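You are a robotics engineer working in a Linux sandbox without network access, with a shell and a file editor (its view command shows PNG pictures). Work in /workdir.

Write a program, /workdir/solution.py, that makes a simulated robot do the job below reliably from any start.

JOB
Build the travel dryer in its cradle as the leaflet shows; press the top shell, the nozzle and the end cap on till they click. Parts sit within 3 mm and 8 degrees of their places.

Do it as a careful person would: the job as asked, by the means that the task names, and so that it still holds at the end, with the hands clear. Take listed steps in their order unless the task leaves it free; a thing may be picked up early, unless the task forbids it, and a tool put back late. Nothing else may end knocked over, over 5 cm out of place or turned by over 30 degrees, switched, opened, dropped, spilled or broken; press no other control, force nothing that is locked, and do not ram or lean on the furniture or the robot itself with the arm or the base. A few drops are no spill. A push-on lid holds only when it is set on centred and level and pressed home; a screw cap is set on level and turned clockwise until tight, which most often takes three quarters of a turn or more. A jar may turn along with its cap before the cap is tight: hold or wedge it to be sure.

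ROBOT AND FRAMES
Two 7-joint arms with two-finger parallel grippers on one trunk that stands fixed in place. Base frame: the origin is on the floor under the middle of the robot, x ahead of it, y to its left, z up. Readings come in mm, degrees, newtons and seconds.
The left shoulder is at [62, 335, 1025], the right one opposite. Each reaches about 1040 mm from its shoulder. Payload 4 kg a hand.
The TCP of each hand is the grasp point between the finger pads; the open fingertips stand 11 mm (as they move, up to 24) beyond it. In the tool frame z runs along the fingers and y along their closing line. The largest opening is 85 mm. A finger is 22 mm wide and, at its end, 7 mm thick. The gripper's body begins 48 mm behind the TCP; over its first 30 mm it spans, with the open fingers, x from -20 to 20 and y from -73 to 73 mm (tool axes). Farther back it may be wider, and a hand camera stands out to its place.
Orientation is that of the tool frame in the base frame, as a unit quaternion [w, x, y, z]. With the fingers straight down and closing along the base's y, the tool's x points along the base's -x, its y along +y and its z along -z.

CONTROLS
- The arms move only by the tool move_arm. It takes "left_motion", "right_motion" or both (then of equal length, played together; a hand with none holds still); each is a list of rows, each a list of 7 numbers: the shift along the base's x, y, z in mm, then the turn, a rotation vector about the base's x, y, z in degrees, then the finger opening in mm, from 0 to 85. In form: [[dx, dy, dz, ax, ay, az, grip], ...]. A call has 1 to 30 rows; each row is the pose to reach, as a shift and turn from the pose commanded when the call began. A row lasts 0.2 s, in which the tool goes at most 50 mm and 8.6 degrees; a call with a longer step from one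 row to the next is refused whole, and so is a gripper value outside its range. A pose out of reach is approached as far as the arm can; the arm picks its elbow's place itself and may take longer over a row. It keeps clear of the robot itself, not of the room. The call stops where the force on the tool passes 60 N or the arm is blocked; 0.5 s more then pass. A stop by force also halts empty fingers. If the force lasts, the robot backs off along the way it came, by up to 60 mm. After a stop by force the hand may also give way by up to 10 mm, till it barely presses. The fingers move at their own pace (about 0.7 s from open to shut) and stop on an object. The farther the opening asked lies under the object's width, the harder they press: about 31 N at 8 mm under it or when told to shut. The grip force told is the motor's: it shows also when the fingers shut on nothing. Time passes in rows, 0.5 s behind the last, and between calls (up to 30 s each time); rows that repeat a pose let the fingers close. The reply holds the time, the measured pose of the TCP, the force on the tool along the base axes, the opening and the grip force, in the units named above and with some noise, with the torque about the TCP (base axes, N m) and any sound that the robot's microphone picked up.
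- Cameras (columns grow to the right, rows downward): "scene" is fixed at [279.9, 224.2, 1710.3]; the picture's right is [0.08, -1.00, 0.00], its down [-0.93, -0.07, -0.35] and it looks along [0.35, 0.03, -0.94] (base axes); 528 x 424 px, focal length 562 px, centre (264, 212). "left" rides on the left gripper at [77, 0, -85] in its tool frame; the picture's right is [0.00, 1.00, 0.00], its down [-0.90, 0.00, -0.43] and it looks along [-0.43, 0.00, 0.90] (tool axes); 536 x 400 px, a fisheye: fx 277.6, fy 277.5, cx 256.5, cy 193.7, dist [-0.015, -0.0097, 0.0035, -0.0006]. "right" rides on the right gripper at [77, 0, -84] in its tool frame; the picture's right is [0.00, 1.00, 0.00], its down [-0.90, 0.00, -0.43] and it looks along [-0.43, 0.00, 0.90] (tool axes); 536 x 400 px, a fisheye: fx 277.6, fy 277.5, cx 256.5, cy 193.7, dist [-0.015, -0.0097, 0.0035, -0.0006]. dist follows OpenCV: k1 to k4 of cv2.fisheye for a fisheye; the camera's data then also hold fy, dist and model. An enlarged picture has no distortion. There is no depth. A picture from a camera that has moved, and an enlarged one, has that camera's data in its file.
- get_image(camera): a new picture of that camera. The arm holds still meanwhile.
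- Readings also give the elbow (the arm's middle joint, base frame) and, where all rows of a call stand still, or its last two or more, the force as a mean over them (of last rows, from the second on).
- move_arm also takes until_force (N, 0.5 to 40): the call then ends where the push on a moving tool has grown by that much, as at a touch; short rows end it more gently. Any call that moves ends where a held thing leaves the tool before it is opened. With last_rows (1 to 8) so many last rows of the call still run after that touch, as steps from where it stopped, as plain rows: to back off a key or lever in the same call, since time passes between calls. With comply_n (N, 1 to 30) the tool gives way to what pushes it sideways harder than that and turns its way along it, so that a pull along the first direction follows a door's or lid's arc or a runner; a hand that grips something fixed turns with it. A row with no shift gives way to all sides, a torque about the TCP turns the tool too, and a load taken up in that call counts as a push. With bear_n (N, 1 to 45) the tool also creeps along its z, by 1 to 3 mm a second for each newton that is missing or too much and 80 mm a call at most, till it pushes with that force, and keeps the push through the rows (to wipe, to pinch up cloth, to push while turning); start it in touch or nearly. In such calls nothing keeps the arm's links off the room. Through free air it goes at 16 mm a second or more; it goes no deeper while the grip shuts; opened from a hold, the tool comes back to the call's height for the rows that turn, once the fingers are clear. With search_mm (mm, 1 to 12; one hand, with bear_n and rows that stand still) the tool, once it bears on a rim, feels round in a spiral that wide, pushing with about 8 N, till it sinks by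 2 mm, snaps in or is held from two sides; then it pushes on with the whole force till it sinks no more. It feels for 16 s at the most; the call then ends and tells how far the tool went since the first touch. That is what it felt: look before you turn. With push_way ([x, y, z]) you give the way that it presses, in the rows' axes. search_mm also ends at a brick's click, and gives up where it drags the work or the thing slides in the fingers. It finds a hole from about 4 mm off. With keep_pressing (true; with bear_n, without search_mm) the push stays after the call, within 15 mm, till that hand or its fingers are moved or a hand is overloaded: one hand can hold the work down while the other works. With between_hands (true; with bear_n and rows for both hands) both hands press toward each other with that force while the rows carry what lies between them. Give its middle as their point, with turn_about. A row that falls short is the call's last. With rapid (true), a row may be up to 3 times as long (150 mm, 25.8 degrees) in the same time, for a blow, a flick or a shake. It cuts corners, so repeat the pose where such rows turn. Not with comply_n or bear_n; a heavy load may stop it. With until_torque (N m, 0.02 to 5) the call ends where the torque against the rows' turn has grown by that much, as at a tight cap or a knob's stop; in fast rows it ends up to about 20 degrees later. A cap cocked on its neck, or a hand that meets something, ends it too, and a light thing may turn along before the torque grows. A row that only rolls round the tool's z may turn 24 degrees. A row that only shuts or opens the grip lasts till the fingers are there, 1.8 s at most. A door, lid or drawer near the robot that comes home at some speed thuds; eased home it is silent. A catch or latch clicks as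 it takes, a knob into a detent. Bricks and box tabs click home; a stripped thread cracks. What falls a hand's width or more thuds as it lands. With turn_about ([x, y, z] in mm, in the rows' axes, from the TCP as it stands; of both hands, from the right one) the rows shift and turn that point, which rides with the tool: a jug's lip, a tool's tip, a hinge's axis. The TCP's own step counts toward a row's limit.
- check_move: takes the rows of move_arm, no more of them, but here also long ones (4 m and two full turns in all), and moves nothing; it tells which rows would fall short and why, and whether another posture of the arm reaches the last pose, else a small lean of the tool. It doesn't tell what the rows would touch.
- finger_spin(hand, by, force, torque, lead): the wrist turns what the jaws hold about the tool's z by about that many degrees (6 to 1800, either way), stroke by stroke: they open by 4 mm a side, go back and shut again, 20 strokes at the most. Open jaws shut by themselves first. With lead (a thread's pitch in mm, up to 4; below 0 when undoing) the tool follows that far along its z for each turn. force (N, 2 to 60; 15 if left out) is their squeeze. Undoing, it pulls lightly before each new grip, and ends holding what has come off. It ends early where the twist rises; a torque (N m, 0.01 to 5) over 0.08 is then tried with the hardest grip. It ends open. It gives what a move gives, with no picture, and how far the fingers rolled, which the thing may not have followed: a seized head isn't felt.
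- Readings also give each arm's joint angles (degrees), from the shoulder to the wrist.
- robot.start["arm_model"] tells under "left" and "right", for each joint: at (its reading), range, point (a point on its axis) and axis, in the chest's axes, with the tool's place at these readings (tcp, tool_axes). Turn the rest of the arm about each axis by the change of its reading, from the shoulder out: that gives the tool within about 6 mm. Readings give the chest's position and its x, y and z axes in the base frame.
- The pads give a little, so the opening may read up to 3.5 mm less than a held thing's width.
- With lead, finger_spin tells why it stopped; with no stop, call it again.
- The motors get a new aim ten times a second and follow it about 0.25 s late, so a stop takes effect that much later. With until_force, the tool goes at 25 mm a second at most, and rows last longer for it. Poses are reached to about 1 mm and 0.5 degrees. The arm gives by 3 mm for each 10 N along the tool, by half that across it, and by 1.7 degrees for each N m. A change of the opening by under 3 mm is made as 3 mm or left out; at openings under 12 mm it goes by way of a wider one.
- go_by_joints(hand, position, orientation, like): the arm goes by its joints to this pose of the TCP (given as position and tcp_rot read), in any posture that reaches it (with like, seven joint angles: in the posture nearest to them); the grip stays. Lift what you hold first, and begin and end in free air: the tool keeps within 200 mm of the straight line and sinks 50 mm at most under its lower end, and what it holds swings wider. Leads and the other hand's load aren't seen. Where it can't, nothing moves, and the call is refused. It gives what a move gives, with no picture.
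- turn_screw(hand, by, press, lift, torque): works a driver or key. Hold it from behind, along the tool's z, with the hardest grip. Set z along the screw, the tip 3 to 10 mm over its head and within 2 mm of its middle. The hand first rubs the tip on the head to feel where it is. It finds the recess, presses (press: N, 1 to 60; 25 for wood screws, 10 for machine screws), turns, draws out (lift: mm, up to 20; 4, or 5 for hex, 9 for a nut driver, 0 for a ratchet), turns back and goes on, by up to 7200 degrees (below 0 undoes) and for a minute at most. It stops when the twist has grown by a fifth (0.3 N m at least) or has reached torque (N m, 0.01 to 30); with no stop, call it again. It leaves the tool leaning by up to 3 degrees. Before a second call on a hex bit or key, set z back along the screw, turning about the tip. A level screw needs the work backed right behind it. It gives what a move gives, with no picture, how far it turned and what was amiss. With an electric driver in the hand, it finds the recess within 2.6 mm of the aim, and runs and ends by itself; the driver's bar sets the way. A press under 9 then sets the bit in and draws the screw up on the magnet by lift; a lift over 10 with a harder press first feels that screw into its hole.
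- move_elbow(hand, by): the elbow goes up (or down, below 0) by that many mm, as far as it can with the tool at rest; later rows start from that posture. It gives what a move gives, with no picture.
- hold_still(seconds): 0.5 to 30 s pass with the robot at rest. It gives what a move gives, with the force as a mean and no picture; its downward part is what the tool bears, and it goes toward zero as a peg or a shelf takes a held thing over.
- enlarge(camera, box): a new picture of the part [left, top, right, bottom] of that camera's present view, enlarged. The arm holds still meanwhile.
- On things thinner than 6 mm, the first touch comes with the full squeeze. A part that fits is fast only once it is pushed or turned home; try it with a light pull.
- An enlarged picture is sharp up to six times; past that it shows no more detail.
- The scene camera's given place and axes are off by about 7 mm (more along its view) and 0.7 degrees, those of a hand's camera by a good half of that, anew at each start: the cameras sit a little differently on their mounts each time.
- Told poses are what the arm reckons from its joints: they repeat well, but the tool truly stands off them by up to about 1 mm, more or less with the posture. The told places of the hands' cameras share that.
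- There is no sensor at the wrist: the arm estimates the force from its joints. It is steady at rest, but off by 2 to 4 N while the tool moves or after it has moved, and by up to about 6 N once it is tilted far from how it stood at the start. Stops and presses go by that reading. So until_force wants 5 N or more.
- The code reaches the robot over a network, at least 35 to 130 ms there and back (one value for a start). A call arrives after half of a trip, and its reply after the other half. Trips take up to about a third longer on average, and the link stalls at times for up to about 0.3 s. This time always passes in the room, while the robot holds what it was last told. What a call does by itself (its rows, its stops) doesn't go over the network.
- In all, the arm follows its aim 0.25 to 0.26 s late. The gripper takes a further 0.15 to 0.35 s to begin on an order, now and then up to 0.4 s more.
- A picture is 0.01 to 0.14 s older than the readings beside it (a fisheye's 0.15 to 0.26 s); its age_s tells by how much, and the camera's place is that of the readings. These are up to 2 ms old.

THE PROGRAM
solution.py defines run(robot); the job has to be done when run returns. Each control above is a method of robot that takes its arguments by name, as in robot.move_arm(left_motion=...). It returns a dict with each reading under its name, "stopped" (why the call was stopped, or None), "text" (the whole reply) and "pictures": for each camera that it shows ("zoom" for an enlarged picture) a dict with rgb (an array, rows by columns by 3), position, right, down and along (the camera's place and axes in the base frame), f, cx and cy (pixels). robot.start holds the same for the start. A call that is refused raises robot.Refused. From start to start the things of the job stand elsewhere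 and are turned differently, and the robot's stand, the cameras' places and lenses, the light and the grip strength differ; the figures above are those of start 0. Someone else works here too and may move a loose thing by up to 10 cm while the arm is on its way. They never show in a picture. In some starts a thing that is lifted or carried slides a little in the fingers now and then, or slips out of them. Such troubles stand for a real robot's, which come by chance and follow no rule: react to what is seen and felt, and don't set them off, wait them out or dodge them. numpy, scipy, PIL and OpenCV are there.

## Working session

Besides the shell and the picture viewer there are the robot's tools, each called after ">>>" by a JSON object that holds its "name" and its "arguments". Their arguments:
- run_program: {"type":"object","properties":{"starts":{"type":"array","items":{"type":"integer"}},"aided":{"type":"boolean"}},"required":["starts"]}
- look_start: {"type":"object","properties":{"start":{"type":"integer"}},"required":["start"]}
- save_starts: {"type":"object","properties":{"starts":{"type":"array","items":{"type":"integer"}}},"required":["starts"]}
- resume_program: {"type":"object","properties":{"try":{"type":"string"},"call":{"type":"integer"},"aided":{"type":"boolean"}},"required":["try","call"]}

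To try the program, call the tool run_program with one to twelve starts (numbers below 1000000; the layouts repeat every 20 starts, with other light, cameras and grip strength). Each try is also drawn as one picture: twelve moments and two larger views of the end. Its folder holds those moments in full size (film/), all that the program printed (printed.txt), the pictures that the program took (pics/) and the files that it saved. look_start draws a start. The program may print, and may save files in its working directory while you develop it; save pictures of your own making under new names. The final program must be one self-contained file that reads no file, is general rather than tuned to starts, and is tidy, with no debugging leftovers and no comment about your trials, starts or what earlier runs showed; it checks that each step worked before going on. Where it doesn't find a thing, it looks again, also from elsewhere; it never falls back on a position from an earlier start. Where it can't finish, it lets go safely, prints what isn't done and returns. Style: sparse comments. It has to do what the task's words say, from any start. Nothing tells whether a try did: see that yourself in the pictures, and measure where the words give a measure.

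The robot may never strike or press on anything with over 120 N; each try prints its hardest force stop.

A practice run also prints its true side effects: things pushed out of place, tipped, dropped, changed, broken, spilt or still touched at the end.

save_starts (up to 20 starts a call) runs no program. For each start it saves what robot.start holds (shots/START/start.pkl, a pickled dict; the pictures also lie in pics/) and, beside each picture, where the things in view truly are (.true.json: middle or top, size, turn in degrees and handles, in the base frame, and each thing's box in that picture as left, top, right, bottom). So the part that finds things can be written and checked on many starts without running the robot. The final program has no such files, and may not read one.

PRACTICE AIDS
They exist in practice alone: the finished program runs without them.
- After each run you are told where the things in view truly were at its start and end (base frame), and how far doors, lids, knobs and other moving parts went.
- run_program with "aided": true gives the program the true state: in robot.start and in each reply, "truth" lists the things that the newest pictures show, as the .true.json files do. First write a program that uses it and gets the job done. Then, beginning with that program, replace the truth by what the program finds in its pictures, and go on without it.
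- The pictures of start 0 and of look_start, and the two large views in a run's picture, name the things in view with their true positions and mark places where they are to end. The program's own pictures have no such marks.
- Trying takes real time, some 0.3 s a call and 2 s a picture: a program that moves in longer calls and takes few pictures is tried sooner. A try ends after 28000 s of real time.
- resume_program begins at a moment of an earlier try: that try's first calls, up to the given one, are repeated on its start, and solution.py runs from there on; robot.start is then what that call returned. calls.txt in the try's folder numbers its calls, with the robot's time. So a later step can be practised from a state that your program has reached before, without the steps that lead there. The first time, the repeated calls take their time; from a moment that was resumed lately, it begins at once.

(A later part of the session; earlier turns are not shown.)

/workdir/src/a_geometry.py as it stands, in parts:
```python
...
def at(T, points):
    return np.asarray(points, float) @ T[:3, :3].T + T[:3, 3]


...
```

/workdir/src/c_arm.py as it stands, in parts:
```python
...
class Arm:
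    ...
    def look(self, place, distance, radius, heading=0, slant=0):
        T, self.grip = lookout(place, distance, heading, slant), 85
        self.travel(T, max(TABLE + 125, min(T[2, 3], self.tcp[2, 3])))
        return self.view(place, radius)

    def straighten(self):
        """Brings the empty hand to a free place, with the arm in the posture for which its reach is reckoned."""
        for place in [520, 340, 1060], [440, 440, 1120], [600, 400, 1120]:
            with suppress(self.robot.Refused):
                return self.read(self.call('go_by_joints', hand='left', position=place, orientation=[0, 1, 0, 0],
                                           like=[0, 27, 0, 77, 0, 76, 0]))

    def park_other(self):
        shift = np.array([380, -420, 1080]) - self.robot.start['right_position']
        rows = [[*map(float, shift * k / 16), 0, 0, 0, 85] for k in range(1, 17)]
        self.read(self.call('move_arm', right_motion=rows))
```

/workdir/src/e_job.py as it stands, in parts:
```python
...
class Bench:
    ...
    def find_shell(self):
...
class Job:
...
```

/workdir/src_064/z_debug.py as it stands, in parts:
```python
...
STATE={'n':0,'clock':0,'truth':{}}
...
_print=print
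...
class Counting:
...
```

```bash
cd /workdir && sed -n 1,380p src/e_job.py
```

```text
# ---------------------------------------------------------------- the bench

class Bench:
    """What is known of the things on the table, and the looks that keep it up to date."""

    def __init__(self, arm):
        self.arm, self.shell, self.poses, self.homes, self.leads, self.views = arm, None, {}, {}, [], []
        self.first_views, self.first_poses, self.attempts = [], {}, []

    def seat(self, part):
        return self.shell @ pose(part.seat)

    def things(self, *but, hollow=False):
        fixed = [] if BOTTOM in but else [(TROUGH if hollow else BOTTOM.shape, self.shell), (CRADLE, self.shell)]
        return fixed + [(part.shape, T) for part, T in self.poses.items() if part not in but]

    def obstacles(self, *but):
        racks = [(part.rack_shape, T) for part, T in self.homes.items()]
        return self.things(*but, hollow=True) + racks + [(SURROUNDINGS, self.shell)]

    def on_table(self, place):
        x, y, _ = at(inv(self.shell), place)
        return -214 < x < 108 and -460 < y < 300

    def seated(self, part, mm=3.0, degrees=8.0):
        return part in self.poses and part.same(self.poses[part], self.seat(part), mm, degrees)

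    def laid_out(self, part):
        """Whether it rests upright on the table or in its rack, where its pose is known best."""
        T = self.poses[part]
        return part.upright(T) and abs(at(T, part.points)[:, 2].min() - TABLE - part.raised / 2) < 1.5 + part.raised

    def remember(self, part, T):
        self.poses[part] = T
        if part.racked and self.laid_out(part) and (part not in self.homes or part.same(T, self.homes[part], 5, 10)):
            self.homes[part] = level = part.resting(-Z, yaw_of(T), O)
            level[:2, 3] = T[:2, 3]
            if part.same(T, level, 2, 4):
                self.poses[part] = level

    def find_shell(self):
        for y in 300, 420, 180, 60:
            view = self.arm.look(np.array([680, y, TABLE]), 220, 250)
            colours = view.sample(view.rgb, corners(range(560, 820, 8), range(y - 200, y + 200, 8), [TABLE])[None])[0]
            blueness = colours[:, 2] / (colours[:, 0] + 1)
            self.arm.lens.mat = np.median(colours[abs(blueness - np.sort(blueness)[-len(colours) // 4]) < 0.03], 0)
            if calibrate(view) < 0.6:
                continue
            for seen in sightings([view], BOTTOM, lambda place: 560 < place[0] < 840, [], BOTTOM.downs)[:2]:
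                close = self.arm.look(at(seen.pose, [-45, 0, 0]), 125, 115)
                sure, _, self.shell = confirm([close], BOTTOM, seen.pose, [])
                note('shell', seen.sure, sure, self.shell) #D
                if sure > 0.5:
                    self.views = [view]
                    return
        raise LookupError('the bottom shell is not to be seen in its cradle')

    def refit_shell(self, view, *more):
        """Follows the shell, which has a little play in its cradle; seated parts go with it."""
        T, share = fit(BOTTOM.shape, self.shell, [view], [1.5, 1.5, 0, 0, 0, 0.7], 2, [*self.things(BOTTOM), *more])
        note('refit', share, T) #D
        if share > 0.4:
            T = pose((T + self.shell)[:3, 3] / 2, rot(Z * (yaw_of(T) + yaw_of(self.shell)) / 2))
            self.poses |= {part: T @ inv(self.shell) @ U for part, U in self.poses.items() if self.seated(part)}
            self.shell = T

    def tour(self, heading=0, thorough=False):
        places = [(-55, 165), (-55, -40), (-55, -240)] + [(-140, -150), (-140, 100)] * thorough
        return [self.arm.look(at(self.shell, [x, y, TABLE - self.shell[2, 3]]), 220, 175, heading) for x, y in places]

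    def survey(self, heading=0, thorough=False):
        """Looks over the table for all the parts that aren't seated."""
        self.views = self.views[:not thorough] + self.tour(heading, thorough)
        loose = [part for part in (TOP, SCREEN, CAPACITOR, HEATER, NOZZLE, MOTOR, BUTTON, CAP, INLET, SWITCH, GRILLE)
                 if not self.seated(part)]
        others, self.leads = self.things(*loose), []
        for part in loose:
            found = sightings(self.views, part, self.on_table, others, part.downs[:None if thorough else 1])
            others += [(part.shape, seen.pose) for seen in found[:1] if seen.sure > 0.7]
            self.leads += found
            self.poses.pop(part, None)
        for seen in agreed(self.leads):
            self.remember(seen.part, seen.pose)
            note(seen.part, 'survey', seen.sure, seen.pose) #D
        if not thorough:
            self.first_views, self.first_poses = self.views[1:], dict(self.poses)

    def turned_up(self, part):
        """Places at which something has appeared since the first survey, each after how plainly; the plainest first."""
        moved = [(other, T) for a, b in itertools.permutations((self.first_poses, self.poses)) for other, T in a.items()
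                 if other not in b or not other.same(T, b[other], 3, 8)]
        found = []
        for view, earlier in zip(self.tour(), self.first_views):
            for plain, pixel in changes(view, earlier, moved, part)[:3]:
                ray = view.on_plane(pixel, TABLE + np.arange(90, 0, -2))
                ray = ray[~view.hidden(ray, self.things(part, hollow=True))]
                if len(ray) > 8 and self.on_table(ray[-7]):
                    found.append((plain, ray[-7]))
        return sorted(found, key=lambda change: -change[0])

    def glance(self, part):
        """Updates the pose of a part that the hand hovers over, if it is still about where it was."""
        T = self.poses[part]
        place = at(T, part.middle)
        view = self.arm.view(place, 25 + 0.55 * part.size)
        found = sightings([view], part, lambda p: norm(p[:2] - place[:2]) < 15 + 0.3 * part.size, self.things(part),
                          part.downs[:1] if self.laid_out(part) else [], [T])
        sure, U = max(((seen.sure * (1.25 if part.same(seen.pose, T, 7, 12) else 1), seen.pose) for seen in found),
                      key=lambda seen: seen[0])
        note(part, 'glance', [s.sure for s in found[:3]], U) #D
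        if sure > 0.53:
            self.remember(part, U)
        return sure > 0.53

    def look_round(self, part, place, within):
        """Takes two close views of a place, from sides on which nothing hides it."""
        aim, distance = np.array([*place[:2], min(place[2] + 10, TABLE + 30)]), 90 + within / 2
        points = place + corners((-6, 6), (-6, 6), (0, 6))
        things = self.things(part, hollow=True)

        def hiddenness(side):
            T = lookout(aim, distance, *side)
            return hidden(at(T, self.arm.eye[:3, 3]), points, things).mean() + side[1] / 100 + (not in_reach(T))

        sides = [(-65, 0), (65, 0), (-150, 22), (150, 22), (-105, 24), (105, 24), (-60, 26), (60, 26)]
        sides.sort(key=hiddenness)
        return [self.arm.look(aim, distance, 15 + 1.1 * within, *side) for side in sorted(sides[:2])]

    def trust(self, part, T):
        """Favours the pose in which the part was last known, unless the hand has gone for it there in vain."""
        tries = sum(other is part and norm(at(T, part.middle) - place) < 10 for other, place in self.attempts)
        return 0.85 ** tries if tries or part not in self.poses or not part.same(T, self.poses[part], 5, 12) else 1.3

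    def examine(self, part, place, within=25):
        """Looks closely for the part, in whatever way it lies. Returns the surest sighting."""
        within += 0.4 * part.size
        views, supports = self.look_round(part, place, within), self.things(part, hollow=True)
        found = sightings(views, part, lambda p: norm(p[:2] - place[:2]) < within, self.things(part), part.downs)[:2]
        # A pose that needs no support but the table is preferred to one that fits about as well.
        free = [pinpoint(views, part, seen.pose, self.things(part)) for seen in found]
        if max((seen.sure for seen in found + free), default=0) < 0.65:
            free += tumbled(views, part, place, within, supports)
        found += [Sighting(0.87 * sure, part, T) for sure, _, T in free if supported(part, T, supports)]
        found = [seen for seen in found if part.big or not pierced(part, seen.pose, self.things(part, BOTTOM))]
        if part in self.poses and norm((self.seat(part)[:3, 3] - place)[:2]) < within:
            found.append(pinpoint(views, part, self.seat(part), self.things(part, *INNARDS * part.big)))
        found = [Sighting(sure * self.trust(part, T), part, T) for sure, _, T in found]
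        found.sort(key=lambda seen: -seen.sure)
        note(part, 'examine', place, [s.sure for s in found[:4]], found[0].pose if found else None, truth_of(part)) #D
        return found[0] if found else Sighting(0.0, part, None)

    def likely_places(self, part, near):
        """Places to examine for a lost part, each with how far round it to look and how much a find there counts."""
        def promising(leads, least):
            return [(at(T, part.middle), 25, 1) for sure, other, T in leads if other is part and sure > least][:3]

        if near is not None:
            view = self.arm.look(np.array([*near[:2], TABLE]), 190, 170)
            leads = sightings([view], part, self.on_table, self.things(part), part.downs)
            note(part, 'leads', [s.sure for s in leads[:4]], [s.pose[:2, 3] for s in leads[:4]], truth_of(part)) #D
            yield from promising(leads, 0.5)[:2]
            changed = self.turned_up(part)
            note(part, 'changes', changed[:4]) #D
            yield from ((place, 25, 1 + plain) for plain, place in changed[:3] if plain > 0.15)
            if norm((near - self.shell[:3, 3])[:2]) < 200:
                yield at(self.shell, [-40, 0, 0]), 95, 1
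                yield from ((at(self.shell, [-45, y, -40]), 60, 1) for y in (24, 4))
            yield from promising(leads, 0.3)
        for heading in 0, 75, -75:
            self.survey(heading, True)
            self.poses.pop(part, None)
            note(part, 'leads', [(s.sure, s.pose[:2, 3]) for s in self.leads if s.part is part][:4]) #D
            yield from promising(self.leads, 0.3)
            yield at(self.shell, [-40, heading / 2, 0]), 95, 1

    def search(self, part, near):
        """Finds a part that isn't where it was thought to be."""
        self.poses.pop(part, None)
        tried, found = [], []
        for place, within, weight in self.likely_places(part, near):
            if any(norm((place - other)[:2]) < 15 and weight < counted + 0.1 for other, counted in tried):
                continue
            tried.append((place, weight))
            try:
                seen = self.examine(part, place, within)
                if within > 25 and seen.sure > 0.25:
                    seen = self.examine(part, at(seen.pose, part.middle))
            except Mishap:
                continue
            if seen.sure and norm(at(seen.pose, part.middle) - place) < 5 + 0.5 * part.size:
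                seen = seen._replace(sure=seen.sure * weight)
            found.append(seen)
            best = max(found, key=lambda seen: seen.sure)
            if best.sure > max(0.42, 0.57 - 0.03 * len(found)):
                self.remember(part, best.pose)
                return
        raise LookupError(f'the {part.name} is nowhere to be seen')

    def locate(self, part):
        """Measures the part's pose from two sides, or searches for it if it is gone."""
        place = at(self.poses[part], part.middle)
        seen = self.examine(part, place)
        if seen.sure > (0.35 if seen.sure and self.trust(part, seen.pose) > 1 else 0.5):
            self.remember(part, seen.pose)
        else:
            self.search(part, place)

    def sits(self, part, view):
        """Whether the part sits in its place; if this view leaves a doubt, it is looked at from two sides."""
        seat, others = self.seat(part), self.things(part, *INNARDS * part.big)
        T, share = fit(part.shape, seat, [view], [1.5, 1.5, 0.3 + 2 * part.big, 2, 2, 2], 2, others)
        good, _ = rate(view, part, T, others, share)
        note(part, 'sits', good, (inv(seat) @ T)[:3, 3], rotvec(inv(seat) @ T), truth_of(part)) #D
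        self.poses[part] = T
        if good < 0.4 or not self.seated(part, 2.5 + 3 * part.big, 6):
            self.poses[part] = seat
            self.locate(part)
        # Nothing can lie below its seat, so such a reading only shows that heights are hard to see.
        if part.same(lifted(self.poses[part], seat[2, 3]), seat, 3.5 + 4 * part.big, 12):
            self.poses[part] = seat
        return self.seated(part)

    def spots(self, part):
        """Free places on the mat, well within reach, the nearest to the part first."""
        places = at(self.shell, corners(range(-170, 60, 15), range(-240, 230, 15), [TABLE - self.shell[2, 3]]))
        places = places[norm((places - SHOULDER)[:, :2]) < 690]
        ring = np.array([R @ X * r for R in map(rot, np.outer(range(0, 360, 30), Z)) for r in (0.3, 0.6)]) * part.size
        points = places[:, None] + ring
        mat = np.max([view.sample(view.stuff['mat'], points) * view.inside(view.project(points))
                      for view in self.views], 0)
        free = places[part.big | ((mat > 0.5).mean(1) > 0.95)]
        free = [p for p in free if clearance(np.vstack([p + ring + z * Z for z in (8, 35)]), self.obstacles(part)) > 8]
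        free.sort(key=lambda p: norm(p - self.poses[part][:3, 3]))
        return free[:24:2] + free[24::7]


# ---------------------------------------------------------------- the job

# Offsets at which a part is offered to its place till it goes in, and at which an end piece is offered to the barrel.
OFFSETS = [(0, 0), (-1, 0), (0, 1.2), (0, -1.2), (1, 0), (-1.2, 1.2), (-1.2, -1.2), (1.2, 1.2), (1.2, -1.2),
           (-2.2, 0), (0, 2.4), (0, -2.4), (2.2, 0)]
END_OFFSETS = [(0, 0), (0, 1.3), (0, -1.3), (1.3, 0), (-1.3, 0), (1.2, 1.8), (-1.2, 1.8), (1.2, -1.8), (-1.2, -1.8)]
CLICKING = [TOP, NOZZLE, CAP]


class Job:
    def __init__(self, robot):
        self.arm = Arm(robot)
        self.bench = Bench(self.arm)
        self.done, self.doubtful, self.jammed, self.rechecks = [], False, False, 0
        self.taken_from, self.last_seen, self.plans, self.missed = None, {}, {}, []

    def misses(self, plan):
        """How often the fingers have failed in much the same grasp."""
        hand = plan.start @ plan.grasp.hand
        return sum(norm((hand - U)[:3, 3]) < 10 and min(abs(np.diag(inv(U) @ hand))) > 0.92 for U in self.missed)

    def plan(self, part):
        """How to take the part: to its seat if that can be done, else to a better place or side."""
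        bench, arm = self.bench, self.arm
        T, seat, things = bench.poses[part], bench.seat(part), bench.obstacles(part)
        direct = seating_plans(part, T, seat, things) if bench.laid_out(part) else []
        direct.sort(key=lambda found: found[0] + 5 * self.misses(found[1])
                    + abs(stance(found[1].start @ found[1].grasp.hand)[3] - arm.stance[3]) / 300)

        def candidates():
            yield from (plan for _, plan in direct[:4])
            if part is TOP and part in self.plans and bench.seated(part, 20, 20):
                # It goes back the way it came, held well above the seam, so that what is under it can be seen to.
                yield Plan(self.plans[part].grasp, lifted(T, seat[2, 3] + 2), self.plans[part].start)
            if not part.racked or part in bench.homes:
                yield from moving_plans(part, T, seat, things, bench.spots(part), bench.homes.get(part))

        for plan in itertools.islice((plan for plan in candidates() if self.misses(plan) < 2), 12):
            take, put = (U @ plan.grasp.hand for U in (plan.start, seat if plan.end is None else plan.end))
            if arm.can_follow([backed(take, STANDOFF), take, shifted(take, 50 * Z), shifted(put, 40 * Z), put]):
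                note(part, 'take', stance(take), 'put', stance(put), plan.grasp.width, plan.end is None) #D
                return plan
        return None

    def approach(self, part, located):
        """Brings the open hand over the part, and sees that it is still there. Returns the plan, if there is one."""
        bench, arm = self.bench, self.arm
        plan = self.plan(part)
        for _ in range(3):
            if plan is not None:
                arm.grip = min(85, plan.grasp.width + PLAY)
                arm.travel(backed(plan.start @ plan.grasp.hand, STANDOFF))
            if plan is None or (located and not bench.laid_out(part)) or not bench.glance(part):
                if located:
                    break
                bench.locate(part)
                located = True
            plan = self.plan(part)
            if plan is not None:
                left = inv(arm.tcp) @ backed(plan.start @ plan.grasp.hand, STANDOFF)
                if norm(left[:3, 3]) < 25 and norm(rotvec(left)) < 25:
                    break
        return plan

    def drag(self, part):
        """Draws a part that can't be gripped where it lies into the open."""
        bench, arm = self.bench, self.arm
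        for hand, shift in itertools.islice(drag_plans(part, bench.poses[part], bench.obstacles(part)), 6):
            if arm.can_follow([backed(hand, 40), hand, shifted(hand, shift)]):
                note(part, 'drag', stance(hand), shift) #D
                arm.grip = 0
                arm.travel(backed(hand, 40))
                arm.touch(shifted(hand, -3 * Z))
                arm.play([np.r_[shift * k / 12, O] for k in range(13)], bear_n=6, push_way=[0, 0, -1])
                arm.go(backed(shifted(hand, shift + 8 * Z), 40), 20)
                bench.poses[part] = shifted(bench.poses[part], shift)
                return bench.locate(part)
        raise Mishap('the hand has no way to take it')

    def take(self, part, plan):
        """Grips the part. Returns its pose in the tool frame."""
        bench, arm, width, hand = self.bench, self.arm, plan.grasp.width, plan.start @ plan.grasp.hand
        arm.grip = min(85, width + PLAY)
        if norm((arm.tcp - backed(hand, STANDOFF))[:3, 3]) > 25:
            arm.travel(backed(hand, STANDOFF))
        arm.go_exactly(backed(hand, 35))
        self.missed.append(hand)
        if arm.touch(hand, 7) > 3:
            raise Mishap('the fingers met something on their way down')
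        arm.set_grip(width - 9)
        note(part, 'grip', arm.opening, (inv(hand) @ arm.tcp)[:3, 3]) #D
        held, share = inv(plan.grasp.hand), 1.0
        held[[0, 2], 3] = (inv(arm.tcp) @ plan.start)[[0, 2], 3]
        if plan.end is None:
            view = arm.view(at(plan.start, part.middle), 20 + 0.55 * part.size)
            T, share = fit(part.shape, arm.tcp @ held, [view], [1, 0.5, 3 * part.big, 0, 0.3, 0], 1.5 + 1.5 * part.big,
                           bench.things(part) + [RACKS] * part.racked, arm.tcp[:3, :3])
            note(part, 'in hand', share, (inv(arm.tcp) @ T - held)[:3, 3]) #D
            held[0, 3] += np.clip((inv(arm.tcp) @ T - held)[0, 3], -1.5, 1.5) / 2
        if abs(arm.opening - width) > 2.5 or share < 0.45:
            arm.set_grip(max(width, arm.opening) + PLAY)
            raise Mishap('it is not between the fingers as it should be')
        self.taken_from = part, plan.start, arm.tcp
        del bench.poses[part]
        return held

    def carry(self, part, held, T):
        arm, hand = self.arm, T @ inv(held)
        points = np.vstack([hand_points(round(arm.opening)), at(held, part.cloud)])
        arm.travel(hand, carrying_height(arm.tcp, hand, points, self.bench.obstacles()), 30)

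    def let_go(self, part, T):
        arm = self.arm
        arm.set_grip(max(15, arm.opening + 7))
        self.taken_from, self.bench.poses[part] = None, T
        arm.go(backed(arm.tcp, 50), 25)

    def lower(self, hand, enough, offsets=OFFSETS):
        """Feels for the offset at which the hand sinks to its aim. Returns how far it stays short of that."""
        arm, tries = self.arm, []
        for offset in offsets:
            aim = shifted(hand, [*offset, -0.5])
            arm.go_exactly(shifted(aim, Z * (max(tries)[0] + 4 if tries else 15)))
            tries.append((arm.touch(aim), offset))
            note('short', tries[-1], (arm.tcp - hand)[:3, 3], arm.force) #D
            if tries[-1][0] < enough:
                return tries[-1][0]
            arm.go(shifted(arm.tcp, 4 * Z))
        aim = shifted(hand, [*min(tries)[1], -0.5])
        arm.go_exactly(shifted(aim, Z * (max(tries)[0] + 4)))
        return arm.touch(aim, 10)

    def put_down(self, part, held, T):
        arm, hand = self.arm, T @ inv(held)
        self.carry(part, held, shifted(T, 15 * Z))
        if part in (SCREEN, GRILLE):
            self.lower(hand, 2.5, [(0, 0), (0, 1.5), (0, -1.5), (0, 3), (0, -3)])
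        arm.touch(shifted(hand, -(5 + part.raised) * Z))
        self.let_go(part, T)
        self.missed.clear()

    def hover(self, part, held, offset):
```

```bash
cd /workdir && cat src/c_arm.py; cat x4.py; cat un.py
```

```text
# ---------------------------------------------------------------- the arm

SHOULDER = np.array([62.0, 335.0, 1025.0])
DOWN = np.diag([1.0, -1.0, -1.0])


class Mishap(Exception):
    """A step didn't go as planned."""


def outward(T):
    x, y, _ = T[:3, 3] - SHOULDER
    return np.degrees(np.arctan2(y, x))


def stance(T, near=None):
    """A hand pose as its place, the camera's heading and a lean. Paths are straight lines in these numbers."""
    lean = swing(-Z, T[:3, 2])
    x, y, _ = rot(-lean) @ T[:3, 0]
    near = outward(T) if near is None else near
    return np.r_[T[:3, 3], near + wrap(np.degrees(np.arctan2(y, x)) - near), lean]


def hand_pose(numbers):
    return pose(numbers[:3], rot(numbers[4:]) @ rot(Z * numbers[3]) @ DOWN)


def between(a, b, mm, degrees):
    d = b - a
    count = int(np.ceil(max(1, norm(d[:3]) / mm, (abs(d[3]) + norm(d[4:])) / degrees)))
    return [hand_pose(a + d * k / count) for k in range(1, count + 1)]


def in_reach(T):
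    return norm(at(T, -309.5 * Z) - SHOULDER) < 727 and abs(stance(T)[3] - outward(T)) < 167


def backed(T, mm):
    return T @ pose(-mm * Z)


def lifted(T, height):
    return shifted(T, Z * max(0, height - T[2, 3]))


def lookout(place, distance, heading, slant):
    """A pose that points the fingers at a place, slanting to the camera's side and leaning as the reach needs."""
    out = unit((place - SHOULDER) * [1, 1, 0])
    for lean in range(0, 50, 4):
        T = backed(hand_pose(np.r_[place, heading, lean * np.cross(out, Z) + rot(Z * heading) @ Y * slant]), distance)
        if in_reach(shifted(T, 6 * out)):
            break
    return T


class Arm:
    """The left arm with its gripper and camera."""

    def __init__(self, robot):
        self.robot, self.grip, self.sounds = robot, 85.0, []
        self.read(robot.start)
        self.fisheye = picture = robot.start['pictures']['left']
        camera = pose(picture['position'], np.stack([picture[k] for k in ('right', 'down', 'along')], 1))
        self.eye = inv(self.tcp) @ camera
        self.lens = Lens(pose(self.eye[:3, :3].T @ self.eye[:3, 3]))

    def read(self, reply):
        self.tcp = pose(reply['left_position'], Rotation.from_quat(np.roll(reply['left_tcp_rot'], -1)).as_matrix())
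        self.joints = reply['left_joint angles']
        self.stance = stance(self.tcp, outward(self.tcp) - self.joints[6])
        self.opening = min(85.0, reply['left_grip_width'])
        self.force = np.array(reply['left_wrist_force'])

    def call(self, control, **arguments):
        reply = getattr(self.robot, control)(**arguments)
        self.sounds += re.findall('snap|pop', reply['text'].partition('heard')[2])
        return reply

    @property
    def clicks(self):
        """How many parts have clicked home and not popped out again."""
        return self.sounds.count('snap') - self.sounds.count('pop')

    def play(self, rows, **options):
        """Plays rows of a shift and a turn. Returns why they were stopped, if they were."""
        reply = self.call('move_arm', left_motion=[[*map(float, row), float(self.grip)] for row in rows], **options)
        self.read(reply)
        trace(self, rows, options, reply) #D
        if 'left the tool' in (reply['stopped'] or ''):
            raise Mishap('it slipped from the fingers')
        return reply['stopped']

    def rows(self, poses):
        return [[*(T - self.tcp)[:3, 3], *rotvec(T @ inv(self.tcp))] for T in poses]

    def go(self, T, step=45, within=3):
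        for _ in range(5):
            poses = between(self.stance, stance(T), step, 8)
            stopped = self.play(self.rows(poses[:20] + [poses[:20][-1]]))
            if stopped:
                break
            if len(poses) <= 20 and norm(self.tcp[:3, 3] - T[:3, 3]) < within:
                return
        raise Mishap(f'the hand fell short ({stopped or "out of reach"})')

    def go_exactly(self, T):
        for _ in range(3):
            self.go(T, 20)
            if norm(self.tcp[:2, 3] - T[:2, 3]) < 0.3:
                break

    def touch(self, T, force=6):
        """Goes toward T till something is in the way. Returns how far it is short of it."""
        self.play(self.rows(between(self.stance, stance(T), 5, 2)), until_force=force)
        return max(0, (self.tcp - T)[2, 3])

    def travel(self, T, height=TABLE + 125, step=45):
        """Goes to T by way of this height of the TCP."""
        for U in lifted(self.tcp, height), lifted(T, height), T:
            if norm(U[:3, 3] - self.tcp[:3, 3]) > 3 or norm(rotvec(U @ inv(self.tcp))) > 2:
                self.go(U, step)

        self.grip = np.clip(opening, 0, 85)
        self.play([np.zeros(6)] * 3)

    def can_follow(self, poses):
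        stances = [self.stance] + [stance(T) for T in poses]
        path = [T for a, b in zip(stances, stances[1:]) for T in between(a, b, 150, 60)]
        try:
            text = self.call('check_move', left_motion=[[*map(float, row), 85] for row in self.rows(path)])['text']
        except self.robot.Refused:
            return all(map(in_reach, poses))
        if 'every row is in reach' not in text: print('   check:', text[:300]) #D
        return 'every row is in reach' in text

    def view(self, place, radius):
        """An enlarged picture of what lies within this radius of a place."""
        sight, f = at(inv(self.tcp @ self.eye), place), self.fisheye['f']
        middle = unit(sight[:2]) * f * np.arctan2(norm(sight[:2]), sight[2]) + [self.fisheye['cx'], self.fisheye['cy']]
        half = np.clip(f * np.arctan(radius / norm(sight)), 45, 180)
        middle = np.clip(middle, half, np.array(self.fisheye['rgb'].shape[1::-1]) - half)
        reply = self.call('enlarge', camera='left', box=[int(v) for v in np.r_[middle - half, middle + half]])
        keep(self, reply) #D
        return View(reply['pictures']['zoom'], self.tcp, self.opening, self.lens)

    def look(self, place, distance, radius, heading=0, slant=0):
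        T, self.grip = lookout(place, distance, heading, slant), 85
        self.travel(T, max(TABLE + 125, min(T[2, 3], self.tcp[2, 3])))
        return self.view(place, radius)

    def straighten(self):
        """Brings the empty hand to a free place, with the arm in the posture for which its reach is reckoned."""
        for place in [520, 340, 1060], [440, 440, 1120], [600, 400, 1120]:
            with suppress(self.robot.Refused):
                return self.read(self.call('go_by_joints', hand='left', position=place, orientation=[0, 1, 0, 0],
                                           like=[0, 27, 0, 77, 0, 76, 0]))

    def park_other(self):
        shift = np.array([380, -420, 1080]) - self.robot.start['right_position']
        rows = [[*map(float, shift * k / 16), 0, 0, 0, 85] for k in range(1, 17)]
        self.read(self.call('move_arm', right_motion=rows))

def run(robot):
    job=Job(Counting(robot)); bench=job.bench
    job.arm.park_other(); bench.find_shell(); bench.survey()
    first=dict(bench.poses); out=[]
    for part in PARTS:
        try: job.approach(part,False)
        except Exception as e: out.append(f'{part.name} {e}'); continue
        t=STATE['truth'].get({'nozzle':'slim nozzle'}.get(part.name,part.name))
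        def err(T):
            P=at(T,part.points); return norm((P.min(0)+P.max(0))/2-t['centre'])
        e0=err(first[part]) if part in first else 999; e=err(bench.poses[part]); note(part,'ERR',e0,e)
        if e>4 or e0>7: out.append(f'{part.name} {e0:.0f} {e:.0f}')
    _print(out)
exec(open('/workdir/dev.py').read())
import json
class Run:
    def __init__(s,run):
        s.run=run; S=pickle.load(open(f"/workdir/shots/{run.split('start')[1]}/start.pkl",'rb'))
        class R: start=S
        s.arm=Arm(R); s.ks=sorted(int(os.path.basename(f).split('_')[0]) for f in glob.glob(f'/workdir/runs/{run}/pics/*_zoom.png'))
        s.bench=b=Bench(s.arm); it=iter(s.ks); s.arm.look=lambda *a:s.view(next(it)); b.find_shell()
    def view(s,k,w=85):
        P=json.load(open(f'/workdir/runs/{s.run}/pics/{k:03d}_zoom.json')); P['rgb']=cv2.imread(f'/workdir/runs/{s.run}/pics/{k:03d}_zoom.png')[...,::-1]
        C=pose(P['position'],Rotation.from_matrix(np.stack([P[k] for k in('right','down','along')],1)).as_matrix())
        return View(P,C@inv(s.arm.eye),w,s.arm.lens)
def note(*a): print(*[getattr(x,'name',x[:3,3] if getattr(x,'shape',0)==(4,4) else np.round(x,2) if isinstance(x,(float,list,np.ndarray)) else x) for x in a])
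```

```bash
cd /workdir && sed -n 380,760p src/e_job.py; cat src/z_debug.py; cat build.py
```

```text
    def hover(self, part, held, offset):
        """Holds the part off its seat and measures both anew. Returns its pose in the tool frame."""
        bench, arm = self.bench, self.arm
        self.carry(part, held, bench.seat(part) @ pose(offset))
        view = arm.view(at(bench.shell, 0.5 * np.array(part.seat) + [-20, 0, 10]), 95)
        # It may have slid down between the pads, which doesn't show on the discs, seen edge on.
        if part not in (SCREEN, GRILLE):
            T, share = max((fit(part.shape, shifted(arm.tcp @ held, -mm * Z), [view], [0.3, 0.3, 2, 0, 0.7, 0], 1.5,
                                bench.things(), arm.tcp[:3, :3]) for mm in (0, 3.5, 7)), key=lambda found: found[1])
            slid = (arm.tcp @ held - T)[2, 3] - 0.4
            note(part, 'slid', slid, share) #D
            if 1.8 < slid < 10 and share > 0.6:
                held = inv(arm.tcp) @ shifted(arm.tcp @ held, -slid * Z)
        if part in INNARDS:
            bench.refit_shell(view, (part.shape, arm.tcp @ held))
        return held

    def insert(self, part, held):
        bench, arm = self.bench, self.arm
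        held = self.hover(part, held, Z * (12 - part.points[:, 2].min() + 20 * part.big))
        if self.lower(bench.seat(part) @ pose(-0.6 * X * part.big) @ inv(held), 2.6 + 0.6 * part.big) > 8:
            raise Mishap('it does not go into its place')
        self.let_go(part, bench.seat(part))
        view = arm.view(at(bench.shell, 0.5 * np.array(part.seat) + [-20, 0, 10]), 95)
        if part in INNARDS:
            bench.refit_shell(view)
        if not bench.sits(part, view):
            raise Mishap('it does not sit in its place')

    def square_shells(self):
        """Pinches both shells at the mouth, the rear and the handle, which brings them flush."""
        arm = self.arm
        for x, y, width, heading in (0, -73.5, 46, -90), (0, 74.5, 51, -90), (-127.5, 14, 36, 0):
            hand = self.bench.shell @ hand_pose(np.r_[x, y, fingertip(width) - 6, heading, O])
            arm.grip = width + 2 * PLAY
            arm.travel(shifted(hand, 25 * Z), TABLE + 110)
            if arm.touch(hand) < 2:
                arm.set_grip(width - 4)
                note('pinch', arm.opening) #D
                arm.set_grip(width + PLAY)
        arm.go(lifted(arm.tcp, TABLE + 110), 25)

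    def press_top(self):
        """Presses on the top shell with the closed fingertips. Returns whether it clicked."""
        arm, before = self.arm, self.arm.clicks
        for x, y, z, force in (-42, 14, 14, 32), (0, 8, 30, 36), (-55, 14, 14, 44):
            hand = self.bench.shell @ hand_pose(np.r_[x, y, z + fingertip(0), 0, O])
            arm.grip = 0
            arm.travel(shifted(hand, 15 * Z), TABLE + 110)
            if arm.touch(shifted(hand, -3 * Z)) < 10:
                arm.play([np.zeros(6)] * 14, bear_n=force, comply_n=2)
            note('pressed', force, (arm.tcp - hand)[:3, 3], arm.force, arm.sounds) #D
            arm.go(shifted(hand, 30 * Z), 15)
            if arm.clicks > before:
                break
        return arm.clicks > before

    def close_shell(self):
        self.bench.poses[TOP] = self.bench.seat(TOP)
        self.square_shells()
        self.jammed = self.arm.clicks < 1 and not self.press_top()
        if self.jammed:
            raise Mishap('it does not click')

    def ease_off(self, way):
        for _ in range(3):
            if abs(self.arm.force @ way) > 3:
                self.arm.play([np.r_[0.85 * (self.arm.force @ way) * way, O]] * 2)

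    def gap(self, part, held):
        """How far the held end piece is from being home."""
        return (inv(self.bench.seat(part)) @ self.arm.tcp @ held)[1, 3] * np.sign(part.seat[1])

    def shove(self, part, held, way):
        """Pushes the end piece along the barrel till it clicks or sticks. Returns whether it clicked."""
        arm, seat = self.arm, self.bench.seat(part)
        for wiggle in [O] * 12 + [X, Z, -X, -Z] * 2:
            push, gap, heard = -arm.force @ way, self.gap(part, held), len(arm.sounds)
            if gap < -9 or push > 10 and gap > 6.5:
                break
            # Under the nozzle's push the dryer rides up in its cradle and turns; the hand turns along.
            aim = np.clip((push - 3) / 12, 0, 1) * np.array([-1.3, -1.5, 2.6]) if part is NOZZLE else -0.6 * X
            turn = seat[:3, :3] @ np.clip(aim + 1.5 * wiggle - rotvec(inv(seat) @ arm.tcp @ held), -1.5, 1.5)
            arm.play([np.r_[way * 3.5 * (push < 25), turn]])
            note(part, 'push', self.gap(part, held), arm.force, rotvec(inv(seat) @ arm.tcp @ held), arm.sounds) #D
            if 'snap' in arm.sounds[heard:] and self.gap(part, held) < 1.5:
                return True
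        return False

    def holds(self, part, held, way):
        """Pulls lightly at the end piece. If it isn't fast, this draws it off the barrel."""
        arm = self.arm
        for _ in range(16):
            gap = self.gap(part, held)
            if gap > 17 or gap < 3 and arm.force @ way > 6.5:
                break
            arm.play([np.r_[-3 * way, O]])
            note(part, 'pull', self.gap(part, held), arm.force, arm.sounds) #D
        self.ease_off(way)
        return self.gap(part, held) < 3

    def push_home(self, part, held):
        """Pushes the end piece home and lets go of it if it stays there."""
        arm, way = self.arm, -np.sign(part.seat[1]) * self.bench.shell[:3, 1]
        for _ in range(2):
            clicked = self.shove(part, held, way)
            self.ease_off(way)
            if clicked:
                break
        if not (clicked and arm.clicks > CLICKING.index(part)) and not self.holds(part, held, way):
            return False
        self.let_go(part, self.bench.seat(part))
        return True

    def push_on(self, part, held):
        """Slides the nozzle or the end cap onto the barrel till it clicks."""
        bench, arm = self.bench, self.arm
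        out, entered = np.sign(part.seat[1]) * Y, 0
        held = self.hover(part, held, 24 * out)
        for dx, dz in END_OFFSETS:
            def off(mm):
                return bench.seat(part) @ pose(mm * out + [dx, 0, dz], rot(-X * (part is CAP))) @ inv(held)

            arm.go(off(18))
            arm.go(off(17))
            arm.go(off(5), 3, np.inf)
            note(part, 'enter', dx, dz, self.gap(part, held), arm.force) #D
            if self.gap(part, held) > (9.8 if part is NOZZLE else 7.5):
                self.ease_off(bench.shell[:3, 1])
            elif self.push_home(part, held):
                return
            elif (entered := entered + 1) == 3:
                break
        arm.go(off(24))
        if part is CAP and not entered:
            # Its two sides look much alike; if it doesn't even start onto the barrel, it is the wrong way round.
            self.taken_from = part, self.taken_from[1] @ pose(R=rot(Z * 180)), self.taken_from[2]
        raise Mishap('it does not click onto the barrel')

    def push_again(self, part):
        """Grips an end piece that is on the barrel and pushes it home."""
        bench = self.bench
        grip = next(g for g in seating_grasps(part) if g.hand[1, 0] * part.seat[1] > 0)
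        along = (inv(bench.seat(part)) @ bench.poses[part])[1, 3]
        held = self.take(part, Plan(grip, bench.seat(part) @ pose(along * Y), None))
        self.taken_from = part, bench.homes[part], bench.homes[part] @ inv(held)
        self.missed.clear()
        if not self.push_home(part, held):
            self.push_on(part, held)

    def secure(self):
        """Sees to it that all the parts which have clicked are still fast; one may pop out as the next goes on."""
        clicked = [part for part in CLICKING if part in self.done]
        if self.arm.clicks < len(clicked):
            self.press_top()
        if self.arm.clicks < len(clicked) and self.rechecks < 2:
            self.rechecks += 1
            self.done = [part for part in self.done if part not in (NOZZLE, CAP)]

    def review(self):
        """Looks whether the parts that were seated still are."""
        bench = self.bench
        view = self.arm.look(at(bench.shell, [-45, 0, 0]), 125, 115)
        bench.refit_shell(view)
        self.done, self.doubtful = [part for part in self.done if bench.sits(part, view)], False

    def recover(self):
        """Puts back what the hand still holds, and brings the hand clear."""
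        arm = self.arm
        if self.taken_from is not None:
            part, T, hand = self.taken_from
            self.last_seen[part] = arm.tcp[:3, 3]
            if arm.opening > arm.grip + 3:
                arm.travel(shifted(hand, 15 * Z), TABLE + 125, 30)
                arm.touch(hand)
                self.let_go(part, T)
        self.taken_from = None
        arm.go(backed(arm.tcp, 20), 25, 10)
        arm.go(lifted(arm.tcp, TABLE + 125), 25, 25)
        if abs(arm.joints[0]) > 100 or arm.joints[1] < 0:
            arm.go(lifted(arm.tcp, TABLE + 250), 45, 100)
            arm.straighten()

    def advance(self, part):
        """Takes the next step with this part. Returns whether it is in its place then."""
        bench = self.bench
        lost = part not in bench.poses
        if lost:
            bench.search(part, self.last_seen.get(part))
        if part is TOP and (self.arm.clicks > 0 or bench.seated(part, 7, 7) and not self.jammed):
            self.close_shell()
            return True
        if part in (NOZZLE, CAP) and bench.seated(part, 11, 12):
            self.push_again(part)
            return True
        plan = self.approach(part, lost)
        bench.attempts.append((part, at(bench.poses[part], part.middle)))
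        if plan is None:
            self.drag(part)
            return False
        held = self.take(part, plan)
        if plan.end is not None:
            self.put_down(part, held, plan.end)
            return False
        self.missed.clear()
        self.plans[part] = plan
        if part in (NOZZLE, CAP):
            self.push_on(part, held)
        else:
            self.insert(part, held)
        if part is TOP:
            self.close_shell()
        return True

    def run(self):
        bench, troubled, steps = self.bench, False, Counter()
        self.arm.park_other()
        self.arm.straighten()
        while todo := [part for part in PARTS if part not in self.done]:
            part = todo[0]
            steps[part] += 1
            if steps[part] > 15:
                raise LookupError(f'the {part.name} will not go into its place')
            try:
                if troubled:
                    troubled = False
                    self.recover()
                if not bench.first_views:
                    bench.find_shell()
                    bench.survey()
                elif part is TOP and self.doubtful and TOP in bench.poses and bench.laid_out(TOP):
                    self.review()
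                elif self.advance(part):
                    self.done.append(part)
                    self.secure()
            except Mishap as mishap:
                print(f'{part.name}: {mishap}; trying again')
                troubled = self.doubtful = True


def run(robot):
    job = Job(robot)
    try:
        job.run()
    except Exception as reason:
        print(f'Giving up: {reason}. Not done:', ', '.join(part.name for part in PARTS if part not in job.done))
    for _ in range(3):
        with suppress(Mishap, robot.Refused):
            job.recover()
            break

import pickle, time, os
cv2.setNumThreads(1)
STATE={'n':0,'clock':0,'truth':{}}
LOG=open('log.txt','w',buffering=1)
def fmt(a):
    if isinstance(a,Part): return a.name
    if isinstance(a,np.ndarray) and a.shape==(4,4): return 'T'+fmt(a[:3,3])+fmt(rotvec(a))
    if isinstance(a,(np.ndarray,list,tuple)): return '['+' '.join(fmt(x) for x in a)+']'
    if isinstance(a,(float,np.floating)): return f'{a:.2f}' if abs(a)<1 else f'{a:.1f}'
    return str(a)
def note(*a):
    LOG.write(f"{STATE['clock']:.0f}s c{getattr(STATE['job'].arm.robot,'n',0) if 'job' in STATE and hasattr(STATE['job'],'arm') else 0} p{STATE['n']} "+' '.join(map(fmt,a))+'\n')
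def trace(arm,rows,options,reply):
    STATE['clock']=reply['clock']
    if reply['stopped'] and 'until_force' not in options or 'heard' in reply['text'] or 'search_mm' in options:
        note('  !',reply['stopped'],reply['text'].partition('heard')[2][:40],arm.stance[:4],arm.opening, reply['text'][-250:].replace('\n',' ') if 'search_mm' in options else '')
def keep(arm,reply):
    STATE['n']+=1
    P=dict(reply['pictures']['zoom']); P['tool']=(arm.tcp[:3,3],arm.tcp[:3,:3]); P['w']=arm.opening; P['truth']=reply.get('truth'); P['lens']=(arm.lens.mount,arm.lens.mat)
    b=STATE['job'].bench; P['shell']=b.shell; P['poses']={p.name:T for p,T in b.poses.items()}
    P['rgb']=cv2.imencode('.png',P['rgb'])[1]
    pickle.dump(P,open(f"v{STATE['n']}.pkl",'wb'))
_init=Job.__init__
def init(self,robot):
    STATE['job']=self; _init(self,robot)
Job.__init__=init
_print=print
def print(*a):
    note('PRINT',*a)
    if not str(a[0]).startswith('   '): _print(f"{STATE['clock']:.0f}s",*map(fmt,a))

class Counting:
    def __init__(s,r): s._r=r; s.start=r.start; s.Refused=r.Refused; s.n=0
    def __getattr__(s,k):
        def f(**kw):
            out=getattr(s._r,k)(**kw); s.n+=1
            if out.get('truth'): STATE['truth'].update({t['name']:t for t in out['truth']})
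            return out
        return f
_run=run
def run(robot): _run(Counting(robot))
def truth(job,*names):
    r=job.arm.robot.get_image(camera='scene')
    return ' | '.join(f"{t['name'][:6]} {[int(x) for x in t['centre']]} {int(t['yaw'])} {t['tilt']}" for t in r['truth'] if any(n in t['name'] for n in names))
def resumed(robot,run,k):
    P=pickle.load(open(f'/workdir/runs/{run}/v{k}.pkl','rb')); S=pickle.load(open(f"/workdir/shots/{int(run.split('start')[1])%20}/start.pkl",'rb'))
    robot=Counting(robot); now=robot.start if 'left_position' in robot.start else robot.hold_still(seconds=.5); robot.start=S
    job=Job(robot); job.arm.read(now); job.arm.lens=Lens(*P['lens']); BY={p.name:p for p in PARTS}; job.arm.sounds.clear()
    job.bench.shell=P['shell']; job.bench.poses={BY[n]:T for n,T in P['poses'].items()}; job.arm.grip=job.arm.opening
    return job
def truth_of(part):
    t=STATE['truth'].get({'nozzle':'slim nozzle'}.get(part.name,part.name))
    return '' if t is None else f"TRUE {[int(x) for x in t['centre']]} {int(t['yaw'])} {t['tilt']}"
import sys,glob
dev=len(sys.argv)>1
s=''.join(open(f).read() for f in sorted(glob.glob('/workdir/src/[a-e]_*.py')))
if dev:
    s+=open('/workdir/src/z_debug.py').read()
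    for x in sys.argv[2:]: s+=open(x).read()
else: s=''.join(l for l in s.splitlines(True) if not l.rstrip().endswith('#D'))
compile(s,'solution.py','exec'); open('/workdir/solution.py','w').write(s); print(s.count('\n'),'lines')
```

```bash
cd /workdir && cat > x6.py <<'EOF'

def run(robot):
    job=Job(Counting(robot)); bench=job.bench; arm=job.arm
    arm.park_other(); arm.straighten(); bench.find_shell()
    aim=at(bench.shell,[-45,0,0])
    for h in (-90,90): arm.look(aim,125,115,h)
    for h in (90,0,-90):
        arm.look(at(bench.shell,[-10,0,0]),60,95,h)
    arm.look(aim,110,115,-65); arm.look(aim,110,115,65)
    arm.look(at(bench.shell,[-55,-40,-46]),220,175,0)
    _print(np.round(bench.shell[:3,3],2), STATE['truth'].get('bottom shell'))
EOF
python3 build.py dev x6.py
```

```text
1817 lines
```

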